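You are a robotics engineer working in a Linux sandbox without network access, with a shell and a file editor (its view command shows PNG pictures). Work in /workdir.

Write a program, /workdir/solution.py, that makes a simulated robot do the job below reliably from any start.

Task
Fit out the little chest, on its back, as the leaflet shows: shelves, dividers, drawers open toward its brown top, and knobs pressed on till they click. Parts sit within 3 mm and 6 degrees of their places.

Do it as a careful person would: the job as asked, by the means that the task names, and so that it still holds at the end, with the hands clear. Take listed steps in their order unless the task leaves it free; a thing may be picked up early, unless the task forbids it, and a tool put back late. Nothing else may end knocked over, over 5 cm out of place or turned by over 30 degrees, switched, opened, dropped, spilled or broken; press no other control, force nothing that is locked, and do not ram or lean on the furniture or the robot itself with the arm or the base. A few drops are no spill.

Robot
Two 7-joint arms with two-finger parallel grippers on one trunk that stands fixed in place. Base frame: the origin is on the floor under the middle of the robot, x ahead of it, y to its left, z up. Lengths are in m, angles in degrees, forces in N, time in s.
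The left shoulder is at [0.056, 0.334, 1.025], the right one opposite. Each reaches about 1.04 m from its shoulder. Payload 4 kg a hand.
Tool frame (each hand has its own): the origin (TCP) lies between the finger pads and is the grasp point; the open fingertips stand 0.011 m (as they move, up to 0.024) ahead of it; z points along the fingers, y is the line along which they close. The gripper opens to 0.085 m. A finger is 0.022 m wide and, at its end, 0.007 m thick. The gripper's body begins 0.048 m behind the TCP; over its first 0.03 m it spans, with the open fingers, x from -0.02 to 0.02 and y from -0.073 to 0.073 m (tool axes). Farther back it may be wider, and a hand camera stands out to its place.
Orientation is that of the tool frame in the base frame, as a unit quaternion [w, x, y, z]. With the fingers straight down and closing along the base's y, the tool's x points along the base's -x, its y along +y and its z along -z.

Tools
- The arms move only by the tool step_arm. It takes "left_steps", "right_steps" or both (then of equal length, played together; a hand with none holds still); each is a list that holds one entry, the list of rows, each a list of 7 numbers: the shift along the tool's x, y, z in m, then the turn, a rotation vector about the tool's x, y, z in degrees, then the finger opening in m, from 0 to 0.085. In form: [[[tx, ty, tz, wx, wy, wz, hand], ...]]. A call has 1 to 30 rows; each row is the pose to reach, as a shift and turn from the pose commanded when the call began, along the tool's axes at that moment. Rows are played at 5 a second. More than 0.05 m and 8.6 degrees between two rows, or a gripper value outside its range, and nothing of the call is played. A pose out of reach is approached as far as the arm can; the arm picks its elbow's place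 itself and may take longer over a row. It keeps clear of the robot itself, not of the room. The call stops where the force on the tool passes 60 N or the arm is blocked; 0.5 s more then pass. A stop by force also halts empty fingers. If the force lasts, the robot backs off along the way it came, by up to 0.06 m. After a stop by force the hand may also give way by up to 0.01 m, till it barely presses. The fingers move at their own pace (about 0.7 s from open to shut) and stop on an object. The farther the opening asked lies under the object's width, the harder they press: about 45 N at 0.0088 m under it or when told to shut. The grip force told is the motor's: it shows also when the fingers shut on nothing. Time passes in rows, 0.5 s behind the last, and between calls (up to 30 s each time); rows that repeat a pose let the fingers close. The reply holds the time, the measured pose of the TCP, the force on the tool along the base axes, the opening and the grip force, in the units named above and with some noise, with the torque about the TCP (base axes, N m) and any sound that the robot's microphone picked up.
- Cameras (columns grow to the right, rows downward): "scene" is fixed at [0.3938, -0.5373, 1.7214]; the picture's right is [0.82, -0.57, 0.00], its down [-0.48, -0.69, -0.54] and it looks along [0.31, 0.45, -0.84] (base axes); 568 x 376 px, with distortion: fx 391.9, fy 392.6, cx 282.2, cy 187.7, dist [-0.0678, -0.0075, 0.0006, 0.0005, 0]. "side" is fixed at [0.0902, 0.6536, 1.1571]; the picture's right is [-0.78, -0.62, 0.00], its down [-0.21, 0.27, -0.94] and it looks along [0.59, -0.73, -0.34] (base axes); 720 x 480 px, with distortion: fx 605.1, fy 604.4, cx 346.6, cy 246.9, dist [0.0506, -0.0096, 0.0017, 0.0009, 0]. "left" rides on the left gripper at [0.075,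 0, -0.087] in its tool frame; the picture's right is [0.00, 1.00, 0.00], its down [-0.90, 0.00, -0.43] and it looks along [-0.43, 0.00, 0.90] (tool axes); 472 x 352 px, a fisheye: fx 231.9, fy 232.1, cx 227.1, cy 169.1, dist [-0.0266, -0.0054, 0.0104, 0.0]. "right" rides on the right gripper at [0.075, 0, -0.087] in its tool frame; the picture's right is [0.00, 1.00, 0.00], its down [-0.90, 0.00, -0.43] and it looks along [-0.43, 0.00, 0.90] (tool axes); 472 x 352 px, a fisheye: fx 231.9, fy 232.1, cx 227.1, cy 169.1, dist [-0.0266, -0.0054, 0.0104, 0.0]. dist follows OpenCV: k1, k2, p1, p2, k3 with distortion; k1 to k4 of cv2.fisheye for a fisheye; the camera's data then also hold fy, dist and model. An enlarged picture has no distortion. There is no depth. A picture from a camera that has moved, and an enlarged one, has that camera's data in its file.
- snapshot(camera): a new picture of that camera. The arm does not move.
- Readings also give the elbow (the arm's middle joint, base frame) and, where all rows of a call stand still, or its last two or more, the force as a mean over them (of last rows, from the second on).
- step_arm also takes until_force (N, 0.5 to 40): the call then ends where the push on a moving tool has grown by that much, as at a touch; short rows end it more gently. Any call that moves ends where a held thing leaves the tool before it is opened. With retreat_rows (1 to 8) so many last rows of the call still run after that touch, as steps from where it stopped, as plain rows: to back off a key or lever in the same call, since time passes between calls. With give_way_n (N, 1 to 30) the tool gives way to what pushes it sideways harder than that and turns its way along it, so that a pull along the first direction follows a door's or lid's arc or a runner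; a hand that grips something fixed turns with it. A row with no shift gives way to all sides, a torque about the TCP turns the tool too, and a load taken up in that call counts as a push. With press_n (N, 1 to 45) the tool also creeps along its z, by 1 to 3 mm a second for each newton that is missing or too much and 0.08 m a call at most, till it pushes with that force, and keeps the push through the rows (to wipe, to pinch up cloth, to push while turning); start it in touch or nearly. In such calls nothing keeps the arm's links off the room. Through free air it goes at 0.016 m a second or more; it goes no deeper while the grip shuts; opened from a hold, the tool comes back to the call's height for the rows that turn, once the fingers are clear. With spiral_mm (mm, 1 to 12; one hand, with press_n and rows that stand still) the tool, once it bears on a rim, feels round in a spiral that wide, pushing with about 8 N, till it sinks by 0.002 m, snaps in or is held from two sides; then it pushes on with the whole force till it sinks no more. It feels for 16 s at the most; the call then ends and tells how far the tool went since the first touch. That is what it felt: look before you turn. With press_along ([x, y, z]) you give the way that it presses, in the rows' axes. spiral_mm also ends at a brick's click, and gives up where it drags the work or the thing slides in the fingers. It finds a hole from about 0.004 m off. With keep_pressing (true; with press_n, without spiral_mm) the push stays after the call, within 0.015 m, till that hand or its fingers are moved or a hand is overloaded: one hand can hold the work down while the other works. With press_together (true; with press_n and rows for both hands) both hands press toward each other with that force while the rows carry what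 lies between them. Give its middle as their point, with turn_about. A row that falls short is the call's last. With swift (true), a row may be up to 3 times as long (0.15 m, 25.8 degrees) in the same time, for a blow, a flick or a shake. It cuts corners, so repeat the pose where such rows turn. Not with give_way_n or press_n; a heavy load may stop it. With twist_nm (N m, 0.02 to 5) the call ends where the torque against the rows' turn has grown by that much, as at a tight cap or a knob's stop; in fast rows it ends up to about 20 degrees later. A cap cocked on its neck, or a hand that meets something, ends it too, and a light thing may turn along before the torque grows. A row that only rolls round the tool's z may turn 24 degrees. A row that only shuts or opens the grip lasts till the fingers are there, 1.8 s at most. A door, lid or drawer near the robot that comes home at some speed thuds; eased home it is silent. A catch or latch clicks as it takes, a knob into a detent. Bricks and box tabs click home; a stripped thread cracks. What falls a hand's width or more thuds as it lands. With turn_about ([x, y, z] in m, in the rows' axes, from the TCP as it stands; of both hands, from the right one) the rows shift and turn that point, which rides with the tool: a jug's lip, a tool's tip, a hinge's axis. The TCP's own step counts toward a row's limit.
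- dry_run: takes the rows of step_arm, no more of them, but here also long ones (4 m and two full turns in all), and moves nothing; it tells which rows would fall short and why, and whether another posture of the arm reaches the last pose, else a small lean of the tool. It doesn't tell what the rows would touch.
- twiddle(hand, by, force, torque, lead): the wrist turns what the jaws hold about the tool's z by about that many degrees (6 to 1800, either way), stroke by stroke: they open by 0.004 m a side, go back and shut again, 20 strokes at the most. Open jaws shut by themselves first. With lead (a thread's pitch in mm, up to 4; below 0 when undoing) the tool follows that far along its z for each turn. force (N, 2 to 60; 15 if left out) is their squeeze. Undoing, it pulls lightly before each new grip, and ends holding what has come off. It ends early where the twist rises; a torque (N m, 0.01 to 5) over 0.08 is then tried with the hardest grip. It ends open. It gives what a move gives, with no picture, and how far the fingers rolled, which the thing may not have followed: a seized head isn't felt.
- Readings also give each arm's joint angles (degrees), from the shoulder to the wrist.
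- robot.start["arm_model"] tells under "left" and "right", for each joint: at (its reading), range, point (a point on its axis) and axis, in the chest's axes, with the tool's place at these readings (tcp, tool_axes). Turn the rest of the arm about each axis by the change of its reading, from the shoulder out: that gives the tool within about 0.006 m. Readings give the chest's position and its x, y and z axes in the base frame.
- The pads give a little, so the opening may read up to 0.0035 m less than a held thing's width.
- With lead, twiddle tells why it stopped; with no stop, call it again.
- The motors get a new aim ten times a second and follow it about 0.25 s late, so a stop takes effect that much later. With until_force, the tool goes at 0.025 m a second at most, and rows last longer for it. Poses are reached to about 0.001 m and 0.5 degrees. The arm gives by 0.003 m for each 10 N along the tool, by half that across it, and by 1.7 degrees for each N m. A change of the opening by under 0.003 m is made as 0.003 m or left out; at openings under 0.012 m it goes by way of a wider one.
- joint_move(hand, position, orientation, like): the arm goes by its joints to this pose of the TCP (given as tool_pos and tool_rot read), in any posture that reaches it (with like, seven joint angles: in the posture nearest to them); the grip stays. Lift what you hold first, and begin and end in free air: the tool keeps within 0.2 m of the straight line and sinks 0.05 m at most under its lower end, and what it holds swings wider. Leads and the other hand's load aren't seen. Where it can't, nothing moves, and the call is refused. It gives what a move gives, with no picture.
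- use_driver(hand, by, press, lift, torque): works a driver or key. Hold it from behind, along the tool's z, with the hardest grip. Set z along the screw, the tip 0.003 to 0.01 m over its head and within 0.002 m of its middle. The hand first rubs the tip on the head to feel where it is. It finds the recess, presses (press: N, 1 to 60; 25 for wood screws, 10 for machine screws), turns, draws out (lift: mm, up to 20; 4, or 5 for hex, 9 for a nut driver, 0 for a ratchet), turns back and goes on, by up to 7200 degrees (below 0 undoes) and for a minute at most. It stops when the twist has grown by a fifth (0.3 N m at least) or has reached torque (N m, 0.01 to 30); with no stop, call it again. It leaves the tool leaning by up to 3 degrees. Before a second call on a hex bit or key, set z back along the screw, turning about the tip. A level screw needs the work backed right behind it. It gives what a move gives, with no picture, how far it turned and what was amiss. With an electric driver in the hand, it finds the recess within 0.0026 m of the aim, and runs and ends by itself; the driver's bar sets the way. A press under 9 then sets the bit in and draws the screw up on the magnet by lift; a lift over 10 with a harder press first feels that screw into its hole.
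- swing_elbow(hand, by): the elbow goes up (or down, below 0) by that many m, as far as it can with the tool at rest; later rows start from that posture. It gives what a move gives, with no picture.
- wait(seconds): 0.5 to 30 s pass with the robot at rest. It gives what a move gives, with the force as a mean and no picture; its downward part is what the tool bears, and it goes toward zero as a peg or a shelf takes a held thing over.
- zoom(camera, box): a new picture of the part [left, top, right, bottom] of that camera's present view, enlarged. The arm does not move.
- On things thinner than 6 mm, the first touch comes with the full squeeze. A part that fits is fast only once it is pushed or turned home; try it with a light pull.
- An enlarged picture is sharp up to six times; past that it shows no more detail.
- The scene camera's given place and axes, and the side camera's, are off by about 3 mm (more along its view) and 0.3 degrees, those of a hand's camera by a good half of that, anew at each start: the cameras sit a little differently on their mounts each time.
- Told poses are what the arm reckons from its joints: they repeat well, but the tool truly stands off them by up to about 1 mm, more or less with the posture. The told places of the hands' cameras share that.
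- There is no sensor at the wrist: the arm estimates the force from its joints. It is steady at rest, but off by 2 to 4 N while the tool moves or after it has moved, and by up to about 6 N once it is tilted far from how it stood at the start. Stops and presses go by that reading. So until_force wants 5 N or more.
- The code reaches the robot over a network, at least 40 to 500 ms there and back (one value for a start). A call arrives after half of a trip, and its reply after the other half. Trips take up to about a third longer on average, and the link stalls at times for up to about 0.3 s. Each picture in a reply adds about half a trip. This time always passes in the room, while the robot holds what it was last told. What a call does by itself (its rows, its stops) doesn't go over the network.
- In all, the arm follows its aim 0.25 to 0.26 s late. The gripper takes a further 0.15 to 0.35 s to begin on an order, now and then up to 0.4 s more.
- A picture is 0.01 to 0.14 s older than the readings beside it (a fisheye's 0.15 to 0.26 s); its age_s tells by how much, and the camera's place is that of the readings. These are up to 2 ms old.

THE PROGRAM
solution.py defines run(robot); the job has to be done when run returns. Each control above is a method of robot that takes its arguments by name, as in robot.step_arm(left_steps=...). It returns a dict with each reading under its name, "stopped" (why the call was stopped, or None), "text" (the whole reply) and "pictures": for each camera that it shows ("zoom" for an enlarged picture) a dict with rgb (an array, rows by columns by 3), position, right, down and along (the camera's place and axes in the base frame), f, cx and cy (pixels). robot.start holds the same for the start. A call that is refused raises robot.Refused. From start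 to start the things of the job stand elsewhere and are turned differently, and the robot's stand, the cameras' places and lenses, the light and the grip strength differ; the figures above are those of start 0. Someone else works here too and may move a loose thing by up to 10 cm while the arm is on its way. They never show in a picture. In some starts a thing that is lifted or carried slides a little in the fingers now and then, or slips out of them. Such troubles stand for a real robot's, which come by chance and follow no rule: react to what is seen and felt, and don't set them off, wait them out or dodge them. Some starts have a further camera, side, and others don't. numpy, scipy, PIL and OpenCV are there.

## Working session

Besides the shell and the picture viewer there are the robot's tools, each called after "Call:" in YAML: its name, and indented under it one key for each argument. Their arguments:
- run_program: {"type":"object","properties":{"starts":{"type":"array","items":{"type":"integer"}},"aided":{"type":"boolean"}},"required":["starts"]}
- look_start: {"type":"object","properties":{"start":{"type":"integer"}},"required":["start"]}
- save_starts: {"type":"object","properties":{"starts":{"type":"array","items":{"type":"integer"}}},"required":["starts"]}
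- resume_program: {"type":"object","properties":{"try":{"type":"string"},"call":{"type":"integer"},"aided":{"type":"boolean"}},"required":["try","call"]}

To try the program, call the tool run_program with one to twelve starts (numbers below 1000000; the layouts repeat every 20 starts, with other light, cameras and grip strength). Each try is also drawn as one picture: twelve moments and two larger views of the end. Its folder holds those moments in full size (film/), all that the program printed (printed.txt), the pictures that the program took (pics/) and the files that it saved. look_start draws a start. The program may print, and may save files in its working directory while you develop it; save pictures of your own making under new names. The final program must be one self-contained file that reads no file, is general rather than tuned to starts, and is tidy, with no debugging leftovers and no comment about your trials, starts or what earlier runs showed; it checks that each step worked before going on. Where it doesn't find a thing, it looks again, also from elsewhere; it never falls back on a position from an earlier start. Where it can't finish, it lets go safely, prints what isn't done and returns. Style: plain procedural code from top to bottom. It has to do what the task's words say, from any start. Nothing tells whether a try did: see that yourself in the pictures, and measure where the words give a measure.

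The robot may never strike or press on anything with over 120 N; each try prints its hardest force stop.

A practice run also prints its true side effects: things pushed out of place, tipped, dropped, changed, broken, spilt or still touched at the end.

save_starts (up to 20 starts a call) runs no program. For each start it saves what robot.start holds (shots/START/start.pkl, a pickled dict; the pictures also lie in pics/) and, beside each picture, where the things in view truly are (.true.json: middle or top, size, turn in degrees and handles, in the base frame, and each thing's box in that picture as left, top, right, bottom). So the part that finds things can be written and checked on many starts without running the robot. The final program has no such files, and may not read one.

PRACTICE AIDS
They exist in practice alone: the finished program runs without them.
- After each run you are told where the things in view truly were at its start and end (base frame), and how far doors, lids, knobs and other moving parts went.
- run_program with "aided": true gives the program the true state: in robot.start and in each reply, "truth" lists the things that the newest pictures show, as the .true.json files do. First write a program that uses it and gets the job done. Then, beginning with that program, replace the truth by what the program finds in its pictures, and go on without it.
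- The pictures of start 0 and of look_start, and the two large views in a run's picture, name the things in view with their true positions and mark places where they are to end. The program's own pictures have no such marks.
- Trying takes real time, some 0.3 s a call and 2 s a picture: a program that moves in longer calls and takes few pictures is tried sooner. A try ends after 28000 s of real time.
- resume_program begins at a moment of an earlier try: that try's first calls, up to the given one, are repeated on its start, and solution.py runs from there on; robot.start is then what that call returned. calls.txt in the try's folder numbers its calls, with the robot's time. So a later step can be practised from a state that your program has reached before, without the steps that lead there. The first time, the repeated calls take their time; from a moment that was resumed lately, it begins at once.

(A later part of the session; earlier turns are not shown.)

```bash
cd /workdir && cat src/c_find.py
```

```text
# ---------------------------------------------------------------- finding the chest and the parts

# The ways in which parts may rest.
STANCES = {"drawer": [np.eye(3), about(X, 90), about(X, -90), about(Y, 90), about(Y, -90)],
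           "knob": [np.eye(3), about(Y, 90), about(Y, 180)],
           "board": [np.eye(3), about(X, 4.5), about(X, -4.5)]}


def spot_chest(view):
    """The chest's pose in a picture, or None."""
    points = grid(np.arange(0.35, 0.95, 0.006), np.arange(-0.5, 0.5, 0.006), [NOMINAL_RIM])
    pattern = grid((-0.045, 0, 0.045), (-0.045, 0, 0.045), [0])
    points = points[sum(coloured(points + shift, [view], "white") for shift in pattern) > 5]
    poses = frame(points[:, None], about(Z, np.arange(0, 360, 5))).reshape(-1, 4, 4)
    best, spread = (2.2, None), (0.005, 0.005, 0.005, 0.3, 0.3, 2.5)
    for pose in sift(S.chest_looks, poses, [view], 5, 0.004):
        pose, backing = fit(S.chest_looks, home_in(S.chest_looks, pose, [view], spread), [view], spread)
        merit = backing + likeness(S.chest_looks, pose[None], [view], 0.001)[0]
        if backing > 0.45 and merit > best[0]:
            best = merit, pose
    return best[1]


def calibrate(views):
    """Fit the chest, how the cameras sit on their mounts and how the arms differ, to pictures of the chest."""
    sightings = []
    for view in views:
        spread = (0.003, 0.003, 0.003, 0.4, 0.4, 0.5)
        pose, backing = fit(S.chest_looks, home_in(S.chest_looks, S.chest, [view], spread), [view], spread)
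        if backing > 0.45:
            sightings.append((view, inverse(camera(view)) @ pose))
    if len(sightings) < len(views):
        return False

    def unpack(steps):
        return S.chest @ nudge(steps[:6]), dict(zip(HANDS, nudge(steps[6:18].reshape(2, 6)))), dict(zip(HANDS, (steps[18:], -steps[18:])))

    def misfit(steps):
        chest, mounts, arms = unpack(steps)
        seen = [difference(chest, shifted(view.told, arms[view.hand]) @ mounts[view.hand] @ pose) for view, pose in sightings]
        return np.r_[np.ravel(np.divide(seen, [0.0003] * 3 + [0.1] * 3)), difference(level(chest), chest) / 0.03,
                     steps[6:18] / np.tile([0.0015] * 3 + [0.2] * 3, 2), steps[18:] / 0.0006]

    S.chest, S.mount_error, S.arm_error = unpack(least_squares(misfit, np.zeros(21), x_scale="jac").x)
    S.bench = frame(S.chest[:3, 3], about(Z, 90 * np.round(np.degrees(np.arctan2(S.chest[1, 0], S.chest[0, 0])) / 90)))
    return True


def new_part(name):
    widths = {colour: width for colour, width, _ in DRAWERS}
    half = np.array({"shelf": SHELF, "divider": DIVIDER, "knob": KNOB}.get(name) or (widths[name], DRAWER_DEPTH, DRAWER_HEIGHT)) / 2
    kind = "drawer" if name in widths else "knob" if name == "knob" else "board"
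    looks = drawer_shape(half, name) if kind == "drawer" else knob_shape() if kind == "knob" else board_shape(half, sunk=RACK)
    return SimpleNamespace(name=name, kind=kind, half=half, looks=looks, pose=None, placed=False, handled=False, clicked=False, tries=0)


def ground(points):
    """The height of the mat or the table under the points."""
    local = carry(inverse(S.bench), points)[:, :2]
    return S.bench[2, 3] + np.where(((local > MAT[0]) & (local < MAT[1])).all(1), MAT_Z, TABLE_Z)


def vacant(part, poses):
    """Whether the part could lie at the poses without reaching into other things."""
    core = grid(np.linspace(-0.8, 0.8, 9), (-0.5, 0.5), (-0.5, 0.6)) * part.half
    return gap(carry(poses, core), chest_boxes(S.chest) + room_boxes() + loose_boxes(part), 0.002) > 0.0005


def guesses(part, views, R, near=None):
    """Poses at which the part could rest on the bench, turned by R and any yaw, as far as its colour tells."""
    spacing = 0.004 if part.kind == "drawer" else 0.003
    spots = carry(S.bench, grid(*[np.arange(a, b, spacing) for a, b in zip(*BENCH)], [0]))
    if near:
        spots = spots[np.linalg.norm(spots[:, :2] - near[0][:2], axis=1) < near[1]]
    height = np.abs(R[2]) @ part.half
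    spots[:, 2] = ground(spots) + 2 * height
    colour = {"knob": "white", "drawer": part.name}.get(part.kind) or ("lit" if R[2, 2] > 0.9 else "wood")
    spots = spots[coloured(spots, views, colour) >= (1 if part.kind == "drawer" else min(2, len(views)))]
    spots = spots[gap(spots[:, None] - height * Z, obstacles(part), 0.002) > 0]
    if part.kind == "knob":
        return frame(spots[:, None] - height * Z, about(Z, np.arange(0, 360, 30 if abs(R[2, 2]) < 0.5 else 360)) @ R).reshape(-1, 4, 4)
    step = np.degrees(0.004 / np.linalg.norm(part.half[:2]))
    turns = about(Z, np.arange(0, 360 if part.kind == "drawer" else 180, step)) @ R
    ends = [spots[:, None] + turns @ X * (1, 1, 0) * share * part.half[0] for share in (-0.7, -0.35, 0.35, 0.7)]
    likely = sum(coloured(end, views, colour) > 0 for end in ends) >= 3
    mark = (part.half[2] - PLATE / 2 if part.kind == "drawer" else part.half[2] * R[2, 2]) * Z
    return frame(spots[:, None] - height * Z - turns @ mark * (1, 1, 0), turns)[likely]


def leeway(part, pose):
    """How far a part that rests somewhere may differ from a guess, along its own axes."""
    turning = np.degrees(0.003 / np.linalg.norm(part.half[:2]))
    leaning = {"drawer": (7, 7, 7), "knob": (4, 4, 4), "board": (2, 1, 1)}[part.kind]
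    up = np.abs(pose[2, :3])
    return np.r_[np.full(3, 0.003 if part.kind == "drawer" else 0.002), up * turning + (1 - up) * leaning]


def settle(part, pose, views):
    """Improve a guess at a part's pose, and tell its edges' support and its likeness."""
    spread = leeway(part, pose)
    pose = home_in(part.looks, pose, views, spread)
    pose, backing = fit(part.looks, pose, views, 1.5 * spread, chest_boxes(S.chest) + loose_boxes(part))
    return pose, backing, likeness(part.looks, pose[None], views, 0.001)[0]


def search(part, views, stances, near=None):
    """The likeliest resting pose of a part in the pictures, or None."""
    blur = 0.003 if part.kind == "drawer" else 0.002
    poses = [pose for R in stances
             for pose in sift(part.looks, guesses(part, views, R, near), views, 3, blur, lambda T: vacant(part, T))]
    if not poses:
        return None
    rough = likeness(part.looks, np.array(poses), views, blur)
    best = 0, None
    for k in np.argsort(-rough)[:6]:
        pose, backing, alike = settle(part, poses[k], views)
        log_candidate(part, pose, backing, alike)  #DBG
        if vacant(part, pose) and backing > 0.5 and alike > 0.3 and backing + 0.4 * alike > best[0]:
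            best = backing + 0.4 * alike, pose
    return best[1]


def hollowness(part, view):
    """Above 0 where a picture shows the drawer open toward its +y, below 0 for its -y, 0 where it doesn't tell."""
    w, d, h = part.half
    eye = camera(view)[:3, 3]
    facing = dot(unit(eye - part.pose[:3, 3]), part.pose[:3, 1])
    side, heights, widths = np.sign(facing), np.linspace(0.012 - h, h - PLATE - 0.006, 12), np.linspace(0.012 - w, w - 0.012, 16)
    rim, inside = (carry(part.pose, np.r_[grid((inset - w, w - inset), [side * d], heights), grid(widths, [side * d], [inset - h])])
                   for inset in (WALL / 2, WALL + 0.003))
    seen = ~hidden(eye, rim, hand_boxes(view) + obstacles(part), 0.001)
    light = []
    for points in (rim, inside):
        row, column, within = pixel_index(view, carry(inverse(camera(view)), points))
        light.append(np.log(shades(view)[row, column].mean(1) + 10))
        seen &= within
    if abs(facing) < 0.3 or seen.sum() < 20:
        return 0.0
    return side * (np.abs(light[0] - light[1])[seen].mean() - 0.19)


def squared(part, pose):
    """The pose of a knob with its y level, since any turn about its axis is the same; other poses as they are."""
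    if part.kind != "knob":
        return pose
    z = pose[:3, 2]
    y = unit(np.cross(Z, z) if abs(z[2]) < 0.9 else np.cross(z, X))
    return frame(pose[:3, 3], np.c_[np.cross(y, z), y, z])


def corners(part, pose, margin=0.0):
    return carry(pose, grid(*[(-1, 1)] * 3) * (part.half + margin))


def side_hands(point):
    return HANDS if point[1] > S.bench[1, 3] else HANDS[::-1]


def find_chest():
    """Find the chest, calibrate both hands' cameras on it, and return the pictures taken on the way."""
    for hand, spot in (("left", (0.63, 0.0)), ("right", (0.63, -0.1)), ("left", (0.7, 0.2)), ("right", (0.7, -0.3))):
        first = look([hand], np.r_[spot, NOMINAL_RIM - 0.03], 0.24, 0.4, Z - 0.3 * X)
        S.chest = first and spot_chest(first)
        if S.chest is not None:
            break
    else:
        return None
    S.bench = frame(S.chest[:3, 3])
    for slant in (0.0, 0.25):
        close, wide = [], [first]
        for hand, side in (("left", 1), ("right", -1)):
            for turn_, roll in enumerate((130, -20)):
                close.append(look([hand], S.chest[:3, 3] - 0.01 * Z, 0.13, 0.27, Z - slant * X, side * roll))
                wide.append(look_over(hand, turn_))
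        if all(close) and calibrate(close):
            S.aim = {hand: tool(hand) for hand in HANDS}
            return [view for view in wide if view]
    return None


def look_over(hand, round_):
    """A picture of one side of the bench, from another direction in each round."""
    spot, radius, distance = ((0.02, 0.27), 0.21, 0.34) if hand == "left" else ((0.05, -0.33), 0.26, 0.39)
    slant = [(-0.1, -0.35), (-0.25, 0.3), (0.15, 0.0), (-0.4, -0.1), (0.1, 0.35)][round_ % 5]
    return look([hand], carry(S.bench, np.array([(*spot, -0.05)]))[0], radius, distance,
                (slant[0], slant[1] * (1 if hand == "left" else -1), 1))


def take_stock(views, names):
    """Search the pictures for the parts with these names whose places aren't known."""
    for name in names:
        for part in S.parts:
            if part.name == name and part.pose is None:
                pose = search(part, views, STANCES[part.kind])
                if pose is None:
                    break
                part.pose = squared(part, pose)
                if part.kind == "board" and not part.handled:
                    foot = level(part.pose) @ frame(-part.half[2] * Z)
                    S.racks.append(box((-part.half[0] - 0.009, -0.017, 0), (part.half[0] + 0.009, 0.017, RACK), foot))


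def inspect(part):
    """Take a close look at a loose part, to know its pose well and a drawer's open side; False if it isn't there."""
    spot, size = part.pose[:3, 3].copy(), np.linalg.norm(part.half)
    for reach, side in ((0.025, (1, -1)), (0.13, (1, -1)), (0.025, (1,)), (0.025, (-1,))):
        known = part.pose is not None
        if not known and reach < 0.1:
            return False
        if known and reach > 0.1:
            continue
        if known and part.kind != "knob" and abs(part.pose[2, 1]) < 0.7:
            across, along = part.pose[:3, 1], part.pose[:3, 0] * (0.3 if part.kind == "board" else 0)
            toward = [Z + 0.7 * s * across + t * along for s in side for t in (-1, 1)]
        else:
            toward = about(Z, np.arange(0, 360, 30)) @ (Z + (0.65 if known else 0.3) * X)
        view = look(side_hands(spot)[:1], spot, size + reach, 0.16 + size + reach, toward) or look(HANDS, spot, size + reach, 0.2 + size, toward)
        pose = view and search(part, [view], STANCES[part.kind], (spot, reach + PLATE + part.half[2]))
        part.pose = None if pose is None else squared(part, pose)
        log_part("inspect", part)  #DBG
        if pose is None:
            continue
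        spot = pose[:3, 3]
        hollow = hollowness(part, view) if part.kind == "drawer" else 1
        if hollow < 0:
            part.pose = part.pose @ frame(R=about(Z, 180))
        if abs(hollow) > 0.08 and reach < 0.1:
            return True
    return False
```

```bash
cd /workdir && cat src/d_plan.py && cat src/z_debug.py
```

```text
# ---------------------------------------------------------------- choosing how to hold a part

TILTS = (-35, -25, -16, -8, 0, 8, 16, 25, 35, 45)
HOVER, SLACK = 0.02, 0.007


def tool_frame(tip, closing, back, width):
    """The tool's pose with its fingertips' middle at a point, closing along one direction and reaching in from another."""
    return frame(tip + back * fingertip(width), np.c_[np.cross(closing, -back), closing, -back])


def side_grasps(part):
    """Grasps across a board or a drawer, from each of its sides, with the fingers tilted more or less."""
    ways = []
    for closing, quarter, tilt in product((X, -X, Y, -Y), range(0, 360, 90), TILTS):
        width = 2 * np.abs(closing) @ part.half
        if width > 0.08:
            continue
        out, along, back = about(closing, quarter + np.array([0, 90, tilt])) @ Z
        deep, long = np.abs([out, along]) @ part.half
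        thin = min(deep, long) if tilt == 45 else deep
        room = 2 * thin - min(0.007, thin) - 0.001 - 0.011 * abs(np.sin(np.radians(tilt)))
        bite = min(0.008, room / np.cos(np.radians(tilt)))
        shifts = [0, -0.4 * long, 0.4 * long] if long > 0.05 or part.name == "divider" else [0]
        by_edges = part.kind == "board" and width > 0.01
        rolls = (0, -5, 5, -9, 9, -13, 13) if part.kind == "board" and quarter == 0 and not by_edges else (0,)
        for shift, roll in product([long - min(0.007, long)] if tilt == 45 else shifts, rolls):
            anchor = out * (deep - min(0.007, deep)) + along * shift
            pose = tool_frame(anchor - back * bite, closing, back, width)
            cost = (tilt / 30) ** 2 + (roll / 7) ** 2 + 0.8 * (shift != 0) + 2 * (width > 0.07) + 3 * (quarter != 0)
            ways.append((turned(pose, roll * X, anchor), pose, width, cost, by_edges))
    return ways


def peg_grasps(part):
    """Grasps on a drawer's peg, for one that stands too far off for any other."""
    ways = []
    for yaw, tilt in product(range(0, 360, 20), (-45, -35, -25, 25, 35, 45)):
        closing = about(Z, yaw) @ Y
        back = about(closing, tilt) @ Z
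        tip = (part.half[2] + 0.0008) * Z + 0.0015 * unit(back * (1, 1, 0)) + 0.011 * unit(Z - back * back[2])
        pose = tool_frame(tip, closing, back, 2 * PEG_RADIUS)
        ways.append((pose, pose, 2 * PEG_RADIUS, 6.0, True))
    return ways


def knob_grasps():
    """Grasps across a knob's head, and by its ends for one that lies hemmed in."""
    sides = [(Y, about(Y, quarter + tilt) @ Z, (tilt / 30) ** 2 + 1.5 * (quarter != 0)) for quarter, tilt in product(range(0, 360, 90), TILTS)]
    ways = []
    for closing, back, cost in sides + [(Z, X, 5.0), (-Z, X, 5.0)]:
        for bite, shift, extra in ((0.004, 0, 0), (0.004, 0.005, 2), (0.004, -0.005, 2), (-0.0015, 0, 3)):
            if bite > 0 or back[2] > 0.65:
                pose = tool_frame(np.cross(closing, back) * shift - back * bite, closing, back, 2 * HEAD_RADIUS)
                ways.append((pose, pose, 2 * HEAD_RADIUS, cost + extra, closing is not Y))
    return ways


@lru_cache(None)
def grasps(name):
    """Ways to hold a part, in its frame: the tool's pose as it grips and once the part is free, the width, a cost,
    and whether the grasp only serves to move the part about."""
    part = next(part for part in S.parts if part.name == name)
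    ways = knob_grasps() if part.kind == "knob" else side_grasps(part) + (peg_grasps(part) if part.kind == "drawer" else [])
    gripping, carrying, width, cost, makeshift = map(np.array, zip(*ways))
    return SimpleNamespace(gripping=gripping, carrying=carrying, width=width, cost=cost, makeshift=makeshift)


def clearance(poses, openings, boxes, most=0.008):
    """How far the hand stays from the boxes at each pose."""
    room = np.zeros(len(poses))
    for opening in np.unique(openings):
        for chunk in np.array_split(np.flatnonzero(openings == opening), 1 + len(poses) // 500):
            room[chunk] = gap(carry(poses[chunk], hand_points(opening)), boxes, most)
    return room


def open_for(width):
    return np.minimum(width + 2 * SLACK, FULL_OPEN)


def entry_height(part):
    """How far above its place a part first meets the chest or the peg."""
    return {"knob": PEG_HEIGHT, "divider": DIVIDER[2]}.get(part.name, DEPTH)


def taking_cost(hand, part, poses, tools, widths):
    """The cost of each grasp (columns) on the part at each of the poses (rows), for taking it up or setting it down."""
    tools, widths = poses[:, None] @ tools, np.broadcast_to(widths, (len(poses), len(widths)))
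    cost = strain(hand, raised(tools, 0.012)) + np.where(np.abs(tools[..., 2, 1]) < 0.42, (tools[..., 2, 1] / 0.25) ** 2, np.inf)
    cost += 8 * np.maximum(side_of(hand) * (S.bench[1, 3] - tools[..., 1, 3]) - 0.1, 0)
    able = np.isfinite(cost)
    floor = clearance(tools[able], widths[able], ground_boxes())
    cost[able] += np.where(floor > 0.0002, 0, np.inf)
    able = np.isfinite(cost)
    room = np.minimum(*(clearance(raised(tools[able], up), open_for(widths[able]), obstacles(part)) for up in (0, 0.025)))
    cost[able] += np.where(room > 0.001, ((0.008 - room) / 0.004) ** 2, np.inf)
    return cost


def spare_height(part, tools, widths):
    """How far above its place the fingers have to let the part go, to keep clear of its neighbours."""
    spare = np.full(len(tools), np.inf)
    for height in np.arange(0, {"divider": 0.0021, "knob": 0.0001}.get(part.name, 0.031), 0.002):
        left = np.flatnonzero(np.isinf(spare))
        spare[left[clearance(raised(tools[left], height), widths[left] + SLACK, obstacles(part)) > 0.0015]] = height
    return spare


def fitting_cost(hand, part, goals, ways):
    """The cost of each grasp (columns) for fitting the part at each of the goals (rows)."""
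    tools = goals[:, None] @ ways.carrying
    cost = np.maximum(strain(hand, tools), strain(hand, raised(tools, entry_height(part) + HOVER)))
    eye = (tools @ S.mount[hand])[..., :3, 3] - raised(goals, part.half[2])[:, None, :3, 3]
    cost += (np.maximum(np.degrees(np.arccos(unit(eye)[..., 2])) - 45, 0) / 8) ** 2 + np.where(ways.makeshift, np.inf, 0)
    cost += np.where(tools[..., 2, 2] < -0.8, 0, np.inf)
    able = np.isfinite(cost)
    cost[able] += spare_height(part, tools[able], np.broadcast_to(ways.width, cost.shape)[able]) / 0.015
    return cost


def alike_poses(part, pose):
    """The poses in which the part looks the same."""
    return pose @ frame(R=about(Z, np.arange(0, 360, {"knob": 15, "board": 180, "drawer": 360}[part.kind])))


def resting_places(part):
    """Poses in which the part could be set down on free spots of the mat."""
    spots = carry(S.bench, grid(np.arange(-0.11, 0.13, 0.02), np.arange(-0.38, 0.39, 0.02), [MAT_Z + 0.008]))
    room = gap(spots[:, None], obstacles(part), 0.1) - 0.1 * np.abs(spots[:, 0] - 0.55)
    places = []
    for side in (-1, 1):
        mine = side * (spots[:, 1] - S.bench[1, 3]) > 0
        for spot in distinct(frame(spots[mine]), room[mine], 3, 0.07):
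            for R in STANCES[part.kind][:1 if part.kind == "board" else None]:
                middle = spot[:3, 3] + (np.abs(R[2]) @ part.half - 0.008) * Z
                places += list(frame(middle, about(Z, np.arange(0, 360, 30)) @ R))
    places = np.array(places)
    points = carry(places, skin([(np.eye(4), part.half)], 0.012))
    on_mat = np.ptp(ground(points.reshape(-1, 3)).reshape(len(places), -1), axis=1) == 0
    return places[on_mat & (gap(points, obstacles(part)) > 0.012)]


def plan(part, seats):
    """The hand, the grasp and the target for a part's next move: a seat, or else a spot on the mat from which it goes better."""
    ways, sources = grasps(part.name), alike_poses(part, part.pose)
    goals = np.concatenate([alike_poses(part, seat.pose) for seat in seats])
    take = {hand: taking_cost(hand, part, sources, ways.gripping, ways.width) + ways.cost for hand in HANDS}
    targets, ending = goals, {hand: fitting_cost(hand, part, goals, ways) for hand in HANDS}
    if min((take[hand].min(0) + ending[hand]).min() for hand in HANDS) > 12:
        places = resting_places(part)
        there = {hand: taking_cost(hand, part, places, ways.carrying, ways.width) for hand in HANDS}
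        onward = dict(ending)
        for _ in range(3):
            rest = np.min([(there[hand] + ways.cost + onward[hand].min(0)).min(1) for hand in HANDS], 0)
            onward = {hand: np.r_[ending[hand], there[hand] + rest[:, None] + 5] for hand in HANDS}
        targets, ending = np.r_[goals, places], onward
    totals = np.array([take[hand].min(0) + ending[hand] for hand in HANDS])
    if not np.isfinite(totals.min()):
        return None
    h, target, way = np.unravel_index(totals.argmin(), totals.shape)
    return SimpleNamespace(hand=HANDS[h], source=sources[take[HANDS[h]][:, way].argmin()], gripping=ways.gripping[way],
                           carrying=ways.carrying[way], width=ways.width[way], target=targets[target], cost=totals.min(),
                           seat=seats[target // len(sources)] if target < len(goals) else None)


def leaflet():
    """The seats in the chest, in the order in which they are to be filled."""
    across = about(Z, -90)
    seats = [("shelf", frame((*place, -SHELF[2] / 2), across)) for place in SHELF_PLACES]
    seats += [("divider", frame((*place, -DIVIDER[2] / 2))) for place in DIVIDER_PLACES]
    drawers = [(colour, frame((*place, DRAWER_SEAT), across)) for colour, _, place in DRAWERS]
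    seats += drawers + [("knob", raised(pose, KNOB_SEAT)) for _, pose in drawers]
    return [SimpleNamespace(name=name, pose=S.chest @ pose, part=None) for name, pose in seats]


# ---- development aids
import pickle, time
np.set_printoptions(suppress=True, linewidth=220)
VIEWS = []
CPU = [time.process_time()]
CALLS = [0]
LOG = []
def log(*a):
    if not LOG: LOG.append(open("log.txt", "w"))
    print("[%3d %6.1f c%5.1f]" % (CALLS[0], S.reading.get("time", 0) if hasattr(S, "reading") else 0, time.process_time() - CPU[0]), *a, flush=True, file=LOG[0])
def pstr(T):
    return "None" if T is None else "%s %s" % (np.round(T[:3, 3] * 1000, 1), np.round(Rotation.from_matrix(T[:3, :3]).as_euler("xyz", degrees=True), 1))
def dstr(A, B):
    d = difference(A, B)
    return "(%.2f %.2f %.2f | %.2f %.2f %.2f)" % (*(d[:3] * 1000), *d[3:])
def log_move(hand, aim, n, touching, options):
    CALLS[0] += 1
    r = S.reading; T = tool(hand)
    extra = [l for l in r["text"].split("\n") if not l.startswith(("left_", "right_", "time", "chest", "left joints", "right joints", "stops so"))]
    q = r[hand + "_joint angles"]
    log("   .", hand[0], "n%d" % n, np.round(T[:3, 3], 3), "err", np.round((T[:3, 3] - aim[:3, 3]) * 1000, 1), "%.1f" % apart(T, aim)[1], "F", r[hand + "_force"], "M", r[hand + "_wrist_torque"],
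        "w%.1f" % (1000 * r[hand + "_grip_width"]), "q", [int(q[i]) for i in (2, 3, 4, 5, 6)], "ey%.2f" % r[hand + "_elbow"][1], "T" if touching else "", options or "", extra or "")
def log_view(view):
    CALLS[0] += 1
    view.n = len(VIEWS)
    VIEWS.append(dict({k: v for k, v in vars(view).items() if k not in ("maps", "rgb")}, tools={h: tool(h) for h in HANDS}, widths={h: S.reading[h + "_grip_width"] for h in HANDS},
                      parts=[(p.name, p.pose, p.placed, p.handled) for p in S.parts], racks=list(S.racks),
                      load={h: l and (next(i for i, p in enumerate(S.parts) if p is l.part), l.hold, l.width) for h, l in S.load.items()}))
    log("   . view", view.n, view.hand, "f%.0f" % view.f)
    with open("views.pkl", "wb") as f:
        pickle.dump(dict(views=VIEWS, mount=S.mount, shoulder=S.shoulder, mount_error=S.mount_error, arm_error=S.arm_error, chest=S.chest, bench=S.bench), f)
LAST = {}
def log_solve(step, res, weight, pixel):
    LAST.update(step=step, res=res, weight=weight, pixel=pixel)
CAND = []
def log_candidate(part, pose, backing, alike):
    CAND.append((part.name, pose, backing, alike))
def log_part(what, part):
    log(what, part.name, pstr(part.pose), [(round(float(b), 2), round(float(l), 2)) for _, _, b, l in CAND[-6:]]); CAND.clear()
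def log_job(part, job):
    if not job: return log("JOB", part.name, job)
    g, e = job.source @ job.gripping, job.target @ job.carrying
    log("JOB", part.name, job.hand, "cost %.1f w%.0f tilt %.0f,%.0f" % (job.cost, job.width * 1000, np.degrees(np.arccos(min(1, -g[2, 2]))), np.degrees(np.arccos(min(1, -e[2, 2])))), "seat" if job.seat else "STAGE", pstr(job.target))
```

```bash
cd /workdir && cat src/e_work.py
```

```text
# ---------------------------------------------------------------- handling parts

PECK = 0.003


def rested(part, pose):
    """The pose laid flat on the ground if it nearly is so, else None."""
    axis = np.abs(pose[2, :3]).argmax()
    flat = turned(pose, np.degrees(np.cross(pose[:3, axis] * np.sign(pose[2, axis]), Z)), pose[:3, 3])
    flat[2, 3] = ground(pose[None, :3, 3])[0] + part.half[axis]
    distance, angle = apart(pose, flat)
    return flat if distance < 0.004 and angle < 3 else None


def let_go(hand):
    """Open the fingers a little and lift them clear."""
    load, S.load[hand] = S.load[hand], None
    load.part.pose = tool(hand) @ load.hold
    grip(hand, min(load.width + SLACK, FULL_OPEN))
    rise(hand, 0.035)


def rise(hand, by):
    start = S.aim[hand]
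    return play(hand, list(within_reach(hand, raised(start, np.r_[np.arange(0.004, by, 0.008), by, by]))))


def lost(hand):
    """Whether the load has slipped out; if so, it is taken to lie under the hand."""
    load = S.load[hand]
    if load and not holding(hand):
        S.load[hand] = None
        load.part.pose = frame((tool(hand) @ load.hold)[:3, 3])
        load.part.pose[2, 3] = ground(load.part.pose[None, :3, 3])[0] + load.part.half.min()
        log("LOST", load.part.name, pstr(load.part.pose))  #DBG
    return S.load[hand] is None


def take(part, job):
    """Pick a part up; False if it isn't where it was or the fingers don't get it."""
    hand, part.pose = job.hand, job.source
    if not travel(hand, raised(part.pose @ job.gripping, 0.03), open_for(job.width)):
        return False
    view = picture(hand, corners(part, part.pose, 0.015))
    flat, spread = rested(part, part.pose), leeway(part, part.pose)
    if flat is not None:
        up = np.abs(flat[2, :3]) > 0.9
        spread = np.where(np.r_[up, ~up], (0.0004,) * 3 + (0.1,) * 3, spread)
    pose, backing = fit(part.looks, part.pose, [view], spread, chest_boxes(S.chest) + loose_boxes(part), flat, (0.003, 0.002, 0.001, 0.0006))
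    log("take", part.name, "backing %.2f" % backing, "moved", dstr(part.pose, pose), "flat", flat is not None)  #DBG
    if backing < 0.45:
        return False
    part.pose, goal = pose, pose @ job.gripping
    move(hand, raised(goal, 0.018))
    move(hand, goal, step=0.005, rest=1, until_force=10)
    miss = difference(goal, tool(hand))[:3]
    if np.linalg.norm(miss) < 0.003:
        grip(hand, 0)
        S.load[hand] = SimpleNamespace(part=part, hold=shifted(inverse(job.carrying), -miss * (1, 0, 1)), width=job.width)
        if holding(hand):
            part.handled = True
            if part.kind == "board":
                part.looks = board_shape(part.half)
            rise(hand, 0.016)
            return not lost(hand)
        S.load[hand] = None
        grip(hand, open_for(job.width))
    rise(hand, 0.03)
    return False


def held_pose(hand, views):
    """The load's pose in the pictures, also where it has slid in the fingers, and its edges' support."""
    load = S.load[hand]
    expected = views[0].fix @ tool(hand) @ load.hold
    closing, blockers = np.abs(load.hold[1, :3]), in_sight_line(hand)
    spread = np.r_[0.0015 - 0.0012 * closing, 0.15 + closing]
    pose, backing = fit(load.part.looks, expected, views, spread, blockers)
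    if backing < 0.6:
        spread = np.r_[0.005 - 0.0045 * closing, 0.5 + 7 * closing]
        slid = fit(load.part.looks, home_in(load.part.looks, expected, views, spread), views, spread, blockers, expected)
        if slid[1] > backing + 0.05:
            pose, backing = slid
    log("   hold", load.part.name, "backing %.2f" % backing, dstr(expected, pose))  #DBG
    return pose, backing


def set_down(hand, place):
    """Stand the load on the mat."""
    load = S.load[hand]
    if travel(hand, raised(place @ inverse(load.hold), 0.02)):
        pose, backing = held_pose(hand, [picture(hand, corners(load.part, tool(hand) @ load.hold, 0.012))])
        if backing > 0.45:
            load.hold = inverse(tool(hand)) @ pose
        move(hand, raised(place @ inverse(load.hold), 0.008))
        move(hand, raised(place @ inverse(load.hold), -0.001), step=0.003, rest=1, touching=True, until_force=8)
    if not lost(hand):
        let_go(hand)
        load.part.pose = squared(load.part, load.part.pose)


def put_aside(hand):
    """Stand a load that wouldn't go in on the mat, upright if it can be."""
    load = S.load[hand]
    places = resting_places(load.part)
    cost = taking_cost(hand, load.part, places, inverse(load.hold)[None], np.array([load.width]))[:, 0]
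    set_down(hand, places[(np.minimum(cost, 1000) + 10 * (1 - places[:, 2, 2])).argmin()])


# ---------------------------------------------------------------- fitting parts in

def in_sight_line(hand, but=None):
    """What may hide things while the hand works at the chest."""
    return chest_boxes(S.chest) + loose_boxes(but) + hand_at(tool(hand), S.reading[hand + "_grip_width"])


def aligned(view, blockers):
    """The picture, with its camera's place corrected by the chest's edges."""
    spread = (0.001, 0.001, 0.0007, 0.05, 0.05, 0.15)
    chest, backing = fit(S.chest_looks, S.chest, [view], spread, blockers, reaches=(0.0025, 0.0015, 0.001, 0.0006))
    log("   chest", view.hand, "backing %.2f" % backing, dstr(S.chest, chest))  #DBG
    if backing > 0.35:
        view.fix = S.chest @ inverse(chest)
    return view


def both_views(hand, points):
    """Pictures of the points from the working hand and, with the whole chest, from the other."""
    stand_by(other(hand), watch_pose(other(hand)))
    load = S.load[hand]
    blockers = in_sight_line(hand) + (part_boxes(load.part, tool(hand) @ load.hold) if load else [])
    rim = carry(S.chest, grid((-OUTER[0], OUTER[0]), (-OUTER[1], OUTER[1]), [0]))
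    return [aligned(picture(hand, points), blockers), aligned(picture(other(hand), np.r_[points, rim]), blockers)]


def host(seat):
    """The drawer whose peg a knob's seat is on."""
    return min((part for part in S.parts if part.kind == "drawer" and part.placed), key=lambda part: apart(part.pose, seat.pose)[0])


def sight(hand, seat, goal):
    """Look at the load and its seat. Returns the tool's pose that would seat it and the load's pose, or None twice."""
    load = S.load[hand]
    part = load.part
    opening = corners(part, raised(goal, entry_height(part)), 0.0)[::2]
    views = both_views(hand, np.r_[corners(part, tool(hand) @ load.hold, 0.008), ball(opening.mean(0), 0.06), opening])
    pose, backing = held_pose(hand, views)
    if backing < 0.4:
        return None, None
    if part.kind == "knob":
        drawer = host(seat)
        drawer.pose, backing = fit(drawer.looks, drawer.pose, views, (0.001, 0.001, 0.001, 0.5, 0.5, 0.5),
                                   in_sight_line(hand, drawer) + part_boxes(part, pose))
        seat.pose = drawer.pose @ frame(KNOB_SEAT * Z)
        log("   host", drawer.name, "backing %.2f" % backing, np.round((seat.pose[:3, 3] - goal[:3, 3]) * 1000, 1))  #DBG
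        goal = frame(seat.pose[:3, 3], goal[:3, :3])
    load.hold = inverse(views[0].fix @ tool(hand)) @ pose
    return inverse(views[0].fix) @ goal @ inverse(load.hold), pose


def feel_in(hand, seated, height, slack):
    """Tap round the estimate till the load sinks into an opening that lies so high over its seat and leaves that slack
    along the load's x and y. Returns the tool's pose that seats it from there, or None."""
    load = S.load[hand]
    place, lever = seated @ load.hold, np.radians(load.part.half[1::-1]) * (load.part.kind != "knob")
    errors = np.random.default_rng(2).normal(size=(700, 3)) * (0.0008, 0.0008, 0.25)

    def chance(tries):
        off = np.abs(tries[:, None] - errors)
        return (0.5 + 0.5 * np.tanh((slack - off[..., :2] - off[..., 2:] * lever) / 0.0003)).prod(-1)

    belief, offset, chances = np.ones(len(errors)), np.zeros(3), chance(errors)
    for _ in range(10):
        aim = place @ frame((*offset[:2], 0), about(Z, offset[2])) @ inverse(load.hold)
        above = raised(aim, height + 0.003)
        back = raised(S.aim[hand], max(above[2, 3] - S.aim[hand][2, 3], 0))
        rows = straight(S.aim[hand], back) + straight(back, above, 0.007) + list(raised(aim, height + np.array([0.003, 0, -PECK, -PECK])))
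        play(hand, rows, touching=True)
        if lost(hand):
            return None
        reached = difference(place, tool(hand) @ load.hold)
        log("   peck", np.round(offset * (1000, 1000, 1), 2), "reached", np.round(reached * ((1000,) * 3 + (1,) * 3) - (0, 0, 1000 * (height - PECK), 0, 0, 0), 2))  #DBG
        if reached[2] < height - 0.55 * PECK:
            return aim
        belief *= 1 - 0.85 * chance(reached[None, [0, 1, 5]])[0]
        offset = errors[(chances @ belief).argmax()]
    return None


def sink(hand, goal, force=12, step=0.005):
    """Lower the tool to the goal or till it bears; tells how far above the goal it is."""
    move(hand, goal, step=step, rest=1, touching=True, until_force=force)
    return tool(hand)[2, 3] - goal[2, 3]


def press_till_click(hand, seated):
    """Push down ever harder till the knob clicks."""
    for force in (16, 26, 36):
        sink(hand, raised(seated, -0.0005 * force), force, 0.0015)
        if "snap" in S.reading["text"] or "click" in S.reading["text"]:
            return True
    return False


def slide_in(hand, seat, goal):
    """Bring the load from above its seat down to where the fingers can let it go; False if it doesn't get there."""
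    load = S.load[hand]
    part, entry = load.part, entry_height(load.part)
    seated, _ = sight(hand, seat, goal)
    if seated is not None:
        slack = {"shelf": (0.0015, 0.0004), "divider": (0.0007, 1), "knob": (0.0011, 0.0011)}.get(part.name, (0.0008, 0.0008))
        seated = feel_in(hand, seated, entry, slack)
    if seated is None:
        return False
    if part.kind == "knob":
        part.clicked = press_till_click(hand, seated)
        return True
    if sink(hand, raised(seated, entry - 0.012)) > 0.003 or lost(hand):
        return False
    centred, pose = sight(hand, seat, goal)
    log("   inside", pose is not None and dstr(goal, pose))  #DBG
    if pose is None or corners(part, inverse(goal) @ pose)[::2, 2].max() + part.half[2] > entry - 0.005:
        return False
    if part.name == "divider":
        if sink(hand, raised(seated, SLOT + 0.003)) > 0.002 or lost(hand):
            return False
        seated = feel_in(hand, seated, SLOT, (1, 0.0004))
        if seated is None:
            return False
    if part.kind == "drawer":
        seated = shifted(centred, 0.0006 * S.chest[:3, 1])
    spare = min(spare_height(part, seated[None], np.array([load.width]))[0], 0.03)
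    return sink(hand, raised(seated, spare or -0.001)) < (0.004 if part.name == "divider" else 0.02)


def best_fit(part, poses, views, blockers):
    """The best of the fits that start from the poses, or None if the part shows at none."""
    fits = [fit(part.looks, pose, views, (0.001, 0.001, 0.002, 0.5, 0.5, 0.5), blockers) for pose in poses]
    pose, backing = max(fits, key=lambda found: found[1])
    log("   best", part.name, np.round([b for _, b in fits], 2))  #DBG
    return pose if backing > 0.45 else None


def leanings(pose):
    """The poses that a divider can take in its shallow slot."""
    return turned(pose, np.multiply.outer(np.arange(-8, 9, 2), pose[:3, 0]), pose[:3, 3] - (DIVIDER[2] - SLOT) / 2 * Z)


def reach_in(part, poses, by):
    """Take shut fingers to just above the handiest of the poses, from which they are to push the part by a vector."""
    room = np.minimum(*(clearance(T, np.zeros(len(T)), obstacles(part)) for T in (poses, shifted(poses, by))))
    cost = np.array([strain(hand, raised(poses, 0.02)) + 300 * (0.008 - room) + apart(poses, S.aim[hand])[0] for hand in HANDS])
    h, k = np.unravel_index(cost.argmin(), cost.shape)
    return (HANDS[h], poses[k]) if travel(HANDS[h], raised(poses[k], 0.02), 0) else (None, None)


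def push_home(part, seat):
    """Press a part down onto its seat with shut fingers."""
    spot = carry(part.pose, np.array([(0.016 * (part.kind == "drawer"), 0, part.half[2])]))[0]
    angles = grid(np.arange(0, 360, 15), TILTS[:-1])
    R = about(Z, angles[:, 0]) @ DOWN @ about(Y, angles[:, 1])
    lowest = R[:, :, 2] * fingertip(0) - R[:, :, 0] * 0.011 * np.sign(np.round(R[:, 2, :1], 3))
    by = (seat.pose[2, 3] - part.pose[2, 3]) * Z
    hand, pose = reach_in(part, frame(spot - lowest, R), by)
    if hand:
        move(hand, raised(pose, 0.006))
        if part.kind == "knob":
            part.clicked = press_till_click(hand, shifted(pose, by))
        else:
            sink(hand, shifted(pose, by - 0.006 * Z), 15, 0.003)
        rise(hand, 0.04)
        grip(hand, 0.04, False)
    return hand


def straighten(seat):
    """See that the dividers beside a drawer's seat stand upright, and push back those that lean over it."""
    middle = seat.pose[:3, 3] - DRAWER_SEAT * Z
    for place in S.seats:
        offset = difference(frame(middle, S.chest[:3, :3]), place.pose)
        if place.name != "divider" or abs(offset[0]) > 0.01 or abs(offset[1]) > 0.05:
            continue
        divider, push = place.part, np.sign(offset[1]) * S.chest[:3, 1]
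        for _ in range(3):
            view = look(side_hands(middle), middle, 0.09, 0.22)
            blockers = chest_boxes(S.chest) + loose_boxes(divider)
            pose = view and best_fit(divider, leanings(place.pose), [aligned(view, blockers)], blockers)
            lean = 0.007 if pose is None else dot(place.pose[:3, 3] - pose[:3, 3], push) - divider.half[2] * dot(pose[:3, 2], push)
            log("lean", "%.1f" % (1000 * lean), "found", float(pose is not None))  #DBG
            if lean < 0.001:
                break
            R = about(push, np.array(TILTS[1:-2]))[:, None] @ S.chest[:3, :3] @ about(Z, np.array([-90, 90])) @ DOWN
            tip = place.pose[:3, 3] + (divider.half[2] - 0.008) * Z - 0.026 * push
            hand, start = reach_in(divider, frame(tip - R[..., 2] * fingertip(0), R).reshape(-1, 4, 4), 0.013 * push)
            if hand:
                if sink(hand, start, 8) < 0.003:
                    move(hand, shifted(start, 0.013 * push), step=0.002, rest=1, touching=True, until_force=8)
                    move(hand, shifted(start, 0.007 * push), step=0.003)
                rise(hand, 0.04)


def see_home(hand, seat, part):
    """Check that a part that was let go sits in its seat, and press it down if it stands proud; False if it isn't there."""
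    goal = frame(seat.pose[:3, 3], level(part.pose)[:3, :3])
    for _ in range(3):
        views = both_views(hand, np.r_[corners(part, part.pose, 0.008), ball(goal[:3, 3] + part.half[2] * Z, 0.07)])
        poses = raised(goal, np.arange(0, max(part.pose[2, 3] - goal[2, 3], 0) + 0.005, 0.004))
        pose = best_fit(part, np.r_[poses, leanings(goal)] if part.name == "divider" else poses, views, in_sight_line(hand, part))
        if pose is None:
            return False
        log("   seated?", part.name, dstr(goal, pose))  #DBG
        part.pose = pose
        if pose[2, 3] - goal[2, 3] < 0.002 and (part.kind != "knob" or part.clicked):
            break
        hand = push_home(part, seat) or hand
    seat.part, part.placed = part, True
    return True


def fit_in(hand, seat, goal):
    """Put the load into its seat and see that it sits there; False if it doesn't."""
    part = S.load[hand].part
    for _ in range(2):
        hover = raised(goal @ inverse(S.load[hand].hold), entry_height(part) + HOVER)
        arrived = travel(hand, hover)
        if lost(hand) or not arrived:
            return False
        if slide_in(hand, seat, goal):
            let_go(hand)
            return see_home(hand, seat, part)
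        rise(hand, max(hover[2, 3] - S.aim[hand][2, 3], 0.005))
        if lost(hand):
            return False
    return False


# ---------------------------------------------------------------- the job

def next_part(name):
    """A loose part of that name, after more looks round the bench if none is known; None if none shows."""
    for _ in range(4):
        known = [part for part in S.parts if part.name == name and not part.placed and part.pose is not None]
        if known:
            return min(known, key=lambda part: part.tries + part.pose[0, 3] + part.pose[1, 3])
        S.rounds += 2
        take_stock([view for hand in HANDS for k in (0, 1) if (view := look_over(hand, S.rounds + k))], [name])
    return None


def fill_one(name):
    """Fit one more part of that name into a free seat; False if that fails time and again."""
    seats, cleared = [seat for seat in S.seats if seat.name == name and seat.part is None], False
    for _ in range(8):
        part = next_part(name)
        if part is None:
            return False
        if part.kind == "drawer" and not cleared:
            straighten(seats[0])
            cleared = True
        job = inspect(part) and plan(part, seats)
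        log_job(part, job)  #DBG
        if not job or not take(part, job):
            part.tries += 1
        elif job.seat is None:
            set_down(job.hand, job.target)
        elif fit_in(job.hand, job.seat, job.target):
            return True
        else:
            cleared = False
            if S.load[job.hand]:
                put_aside(job.hand)
    return False


def run(robot):
    wake(robot)
    S.chest_looks, S.rounds = chest_shape(), 0
    views = find_chest()
    if views is None:
        print("Not done: the chest wasn't found.")
        return
    log("chest", pstr(S.chest), "arm", np.round(S.arm_error["left"] * 1000, 2), [dstr(np.eye(4), S.mount_error[h]) for h in HANDS])  #DBG
    S.seats = leaflet()
    S.parts = [new_part(seat.name) for seat in S.seats]
    take_stock(views, dict.fromkeys(part.name for part in S.parts))
    for part in S.parts: log("stock", part.name, pstr(part.pose))  #DBG
    for name in [seat.name for seat in S.seats]:
        if not fill_one(name):
            break
        log("DONE", name)  #DBG
    for hand in HANDS:
        stand_by(hand, rest_pose(hand))
    missing = [seat.name for seat in S.seats if seat.part is None]
    print("Not done: " + ", ".join(missing) if missing else "The chest is fitted out.")
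```

```bash
cd /workdir && cat dev.py lg.py kview.py tint.py huestat.py truth.py; ls runs
```

```text
import sys, glob, pickle, json, time
import numpy as np, cv2
from types import SimpleNamespace
from truth import truth
from room import cen
from mont import mont
def lib(files=None):
    files=files or sorted(f for f in glob.glob('/workdir/src/[a-y]_*.py'))
    g={}
    import types
    m=types.ModuleType('sol')
    for f in files: exec(compile(open(f).read(),f,'exec'),m.__dict__)
    exec(compile(open('/workdir/src/z_debug.py').read(),'z_debug','exec'),m.__dict__)
    return m
def load_run(m,run):
    d=pickle.load(open(f'/workdir/runs/{run}/views.pkl','rb'))
    files=sorted(glob.glob(f'/workdir/runs/{run}/pics/*zoom.png'),key=lambda f:int(f.split('/')[-1].split('_')[0]))
    V=[]
    for v,f in zip(d['views'],files):
        v=SimpleNamespace(**v); v.rgb=cv2.imread(f)[:,:,::-1].copy(); v.maps={}; v.fix=np.eye(4); v.file=f; V.append(v)
    S=m.S; S.mount=d['mount']; S.shoulder=d['shoulder']
    S.mount_error={h:np.eye(4) for h in m.HANDS}; S.arm_error={h:np.zeros(3) for h in m.HANDS}
    S.load={h:None for h in m.HANDS}; S.parts=[]; S.racks=[]; S.chest=S.bench=None
    return V,d
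def draw(m,v,items,scale=2,blockers=[]):
    im=cv2.resize(v.rgb[:,:,::-1],None,fx=scale,fy=scale,interpolation=cv2.INTER_CUBIC)
    for looks,pose in items:
        f=m.edges_seen(looks,pose,v,0.0006,blockers)
        for p,o,w,px in zip(f.pixels,f.offset,f.weight,f.pixel):
            good=w*np.exp(-(o/np.hypot(.0005,px))**2)>0.4
            c=((p+.5)*scale-.5)*16
            cv2.circle(im,(int(c[0]),int(c[1])),14,(255,255,0) if good else (0,0,255),-1,cv2.LINE_AA,4)
    return im
def calib(m,V,s,idx=(2,4,6,8)):
    S=m.S; S.chest_looks=m.chest_shape(); S.chest=m.frame(cen(s)+[0,0,.8305])
    sup=m.calibrate([V[i] for i in idx]); S.bench=m.level(S.chest); return sup
def restore(m,run):
    V,d=load_run(m,run); S=m.S
    S.mount_error,S.arm_error,S.chest,S.bench=d['mount_error'],d['arm_error'],d['chest'],d['bench']
    S.chest_looks=m.chest_shape(); S.seats=m.leaflet(); S.parts=[m.new_part(x.name) for x in S.seats]
    m.LOG.append(sys.stdout)
    return V
def at_view(m,v):
    S=m.S; S.racks=list(v.racks)
    for p,(n,pose,placed,handled) in zip(S.parts,v.parts):
        p.pose,p.placed,p.handled=pose,placed,handled
        if p.kind=='board': p.looks=m.board_shape(p.half,sunk=0 if handled else m.RACK)
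    S.load={h:l and SimpleNamespace(part=S.parts[l[0]],hold=l[1],width=l[2]) for h,l in v.load.items()}
    S.reading={'time':0}
    for h in m.HANDS:
        q=m.Rotation.from_matrix(v.tools[h][:3,:3]).as_quat()
        S.reading.update({h+'_tool_pos':v.tools[h][:3,3]-S.arm_error[h],h+'_tool_rot':[q[3],*q[:3]],h+'_grip_width':v.widths[h]})
    S.aim={h:v.tools[h] for h in m.HANDS}
def show(run,idx,cols=3,scale=1.3,out='v/a.png'):
    files=sorted(glob.glob(f'/workdir/runs/{run}/pics/*zoom.png'),key=lambda f:int(f.split('/')[-1].split('_')[0]))
    ims=[]
    for i in idx:
        im=cv2.resize(cv2.imread(files[i]),None,fx=scale,fy=scale,interpolation=cv2.INTER_CUBIC); cv2.putText(im,str(i),(5,20),0,.7,(0,0,255),2); ims.append(im)
    mont(ims,out,cols)
if __name__=='__main__':
    show(sys.argv[1],list(map(int,sys.argv[2:])))
import sys,re
# short digest of a run's log
for run in sys.argv[1:]:
    L=open(f'/workdir/runs/{run}/log.txt').read().split('\n'); out=[]; pecks=0; cur=''
    for l in L:
        m=re.match(r'\[ *(\d+) +([\d.]+) c *([\d.]+)\] (.*)',l)
        if not m: continue
        n,t,c,s=m.groups(); w=s.split()
        if w[0]=='.':
            e=re.search(r"\[(['\"].*['\"])\]$",s)
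            if e and 'swing' not in s:
                x=e.group(1)
                if x=="'heard: snap'": cur+=' snap'
                elif 'heard' in x or 'left the' in x or 'reach' in x or 'block' in x or 'until_force' not in s: cur+=f' <{n}:{x[:70]}>'
                else: cur+=' s'
            continue
        if w[0]=='stock':
            if w[2]=='None': cur+=f' no-{w[1]}'
        elif w[0]=='inspect': cur+=' i' if w[2]!='None' else f' i-None@{n}'
        elif w[0]=='JOB': cur+=f' {w[1][:3]}@{n}:'+(w[2][0]+w[5]+'t'+w[7]+('>>' if w[8]=='STAGE' else '') if len(w)>4 else w[2])
        elif w[0]=='take':
            if float(w[3])<.6: cur+=f' take{w[3]}'
        elif w[0]=='hold':
            v=[abs(float(x)) for x in re.findall(r'-?\d+\.\d+',s)]
            if v[0]<.6 or max(v[1:4])>2.6 or max(v[4:])>1.5: cur+=f' hold@{n}'+s[s.index('backing')+7:]
        elif w[0]=='chest':
            if len(w)>3 and w[2]=='backing' and float(w[3])<.55: cur+=f' chest{w[1][0]}{w[3]}'
        elif w[0]=='host':
            if float(w[3])<.6: cur+=f' host{w[3]}'
        elif w[0]=='peck': cur+='.' if cur.endswith('.') else ' .'
        elif w[0]=='inside': cur+=' in'
        elif w[0]=='seated?':
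            v=[float(x) for x in re.findall(r'-?\d+\.\d*',s)]
            if abs(v[2])>1.3 or max(map(abs,v[3:]))>2: cur+=f' seat@{n}'+s[s.index('('):]
        elif w[0]=='best':
            v=[float(x) for x in re.findall(r'\d+\.\d*',s)]
            if max(v)<.6: cur+=f' best@{n}:{max(v)}'
        elif w[0]=='DONE': out.append(cur); cur=''
        elif w[0]=='lean':
            if abs(float(w[1]))>.8 or float(w[3])<.55: cur+=f' lean{w[1]}/{w[3]}'
        else: cur+=f' {s[:70]}@{n}'
    out.append(cur)
    plain=re.compile(r'^ i \w+@\d+:[lr]w\d+t\d+,\d+ \.( in( \.)?| snap)( s)*$')
    print('==',run,'done',len(out)-1,'t',t,'cpu',c)
    for o in out:
        if o and not plain.match(o): print('  ',o[:int(__import__('os').environ.get('W',420))])
from dev import *
import os
m=lib(); S=m.S
V=restore(m,'008_start32'); m.LOG[:]=[open(os.devnull,'w')]
ims=[]
for i,p,yaws in ((111,(.536,-.2,.778),None),(154,(.536,-.2,.778),None),(158,(.536,-.2,.778),None),(108,(.699,-.431,.769),None),(126,(.486,.218,.778),0),(127,(.486,.218,.778),0)):
    v=V[i]; at_view(m,v); part=S.parts[-1]
    best=(0,None)
    t=time.time()
    for yaw in (range(0,360,20) if yaws is None else [0]):
        for dx,dy in m.grid((-.002,0,.002),(-.002,0,.002)):
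            T=m.frame(np.add(p,(dx,dy,0)),m.about(m.Z,yaw)@(m.about(m.Y,90) if yaws is None else np.eye(3)))
            sp=(.001,.003,.003,8,4,1) if yaws is None else (.003,.003,.0004,.1,.1,.1)
            pose,b=m.fit(part.looks,T,[v],sp)
            if b>best[0]: best=b,pose
    print(i,'%.2f'%best[0],m.pstr(best[1]),np.round(best[1][:3,2],2),m.likeness(part.looks,best[1][None],[v],.001),time.time()-t)
    ims.append(draw(m,v,[(part.looks,best[1])],3)[300:1000,350:1050])
mont(ims,'v/a.png',3)
from dev import *
import os
m=lib(); S=m.S
for run in sorted(glob.glob('runs/00[78]_*')):
    run=run.split('/')[1]
    V=restore(m,run); m.LOG[:]=[open(os.devnull,'w')]
    o=run[4:]
    for h in m.HANDS:
        rim=m.carry(S.chest,m.grid((-.076,.076),np.linspace(-.08,.08,40),[0]))
        back=m.carry(S.chest,m.grid(np.linspace(-.065,-.035,6),np.linspace(-.06,.06,20),[-m.DEPTH]))
        for P in (rim,back):
            px=[]
            for v in V[:9]:
                if v.hand==h and v.f>300:
                    r,c,ins=m.pixel_index(v,m.carry(m.inverse(m.camera(v)),P)); px.append(m.shades(v)[r,c][ins])
            px=np.concatenate(px); ok=px.max(1)<250
            w=np.median(px[ok]/px[ok][:,1:2],0) if ok.any() else np.zeros(3)
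            o+=' %s%.2f,%.2f(%3d,%.1f)'%(h[0] if P is rim else ' ',w[0],w[2],np.median(px),ok.mean())
    print(o)
from dev import *
import os
m=lib(); S=m.S
np.set_printoptions(suppress=True,linewidth=220)
for run in sorted(glob.glob('runs/00[78]_*')):
    run=run.split('/')[1]
    V=restore(m,run); m.LOG[:]=[open(os.devnull,'w')]
    white={}
    for h in m.HANDS:
        px=[]
        for v in V[:10]:
            if v.hand==h and v.f>300:
                L=S.chest_looks; P=m.carry(S.chest,L.face[L.colour==list(L.names).index('white')])
                r,c,ins=m.pixel_index(v,m.carry(m.inverse(m.camera(v)),P)); px.append(v.rgb[r,c][ins])
        px=np.concatenate(px).astype(float); white[h]=np.median(px,0)
    out={}
    for v in V[9:]:
        at_view(m,v)
        for p in S.parts:
            if p.kind=='drawer' and p.placed and v.f>400:
                P=m.carry(p.pose,m.grid(np.linspace(-.8,.8,9)*p.half[0],np.linspace(-.8,.8,9)*p.half[1],[p.half[2]]))
                r,c,ins=m.pixel_index(v,m.carry(m.inverse(m.camera(v)),P))
                ins&=~m.hidden(m.camera(v)[:3,3],P,m.hand_at(v.tools['left'],.085)+m.hand_at(v.tools['right'],.085))
                if ins.sum()>50: out.setdefault((p.name,v.hand),[]).append(np.median(v.rgb[r,c][ins],0))
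    def hs(c): 
        h,s,_=cv2.cvtColor(np.float32(c/255)[None,None],cv2.COLOR_RGB2HSV)[0,0]; return '%3d/%.2f'%(h,s)
    for h in m.HANDS:
        print(run[4:],h[0],white[h],'|',' '.join('%s %s>%s'%(n[:3],hs(np.median(out[n,h],0)),hs(np.median(out[n,h],0)/white[h]*white[h].mean())) for n,_,_ in m.DRAWERS if (n,h) in out))
import json,glob,sys,pickle
def truth(i):
    seen={}
    for f in sorted(glob.glob(f'/workdir/shots/{i}/pics/*.true.json')):
        for t in json.load(open(f))['things']:
            seen[(t['name'],tuple(t['centre']))]=t
    return list(seen.values())
if __name__=='__main__':
    for i in range(20):
        d=pickle.load(open(f'shots/{i}/start.pkl','rb'))
        T=truth(i)
        print('==',i,list(d['pictures']),d['left_tool_pos'],d['right_tool_pos'],d['chest position'])
        s=''
        for t in sorted(T,key=lambda t:t['name']):
            n=t['name'].replace(' little drawer','').replace('chest ','').replace('drawer ','')
            s+=f"{n[:4]}({t['centre'][0]:.3f},{t['centre'][1]:.3f},{t['centre'][2]:.3f},{t['yaw']:.0f}) " if n!='knob' else f"k({t['centre'][0]:.2f},{t['centre'][1]:.2f},{t['centre'][2]:.3f}) "
        print(s)
002_start0
003_start6
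004_start6
005_start6
006_start11
006_start12
006_start16
006_start17
007_start0
007_start13
007_start16
007_start6
008_start21
008_start22
008_start23
008_start24
008_start25
008_start26
008_start27
008_start28
008_start29
008_start32
008_start33
008_start36
009_start24
009_start25
```

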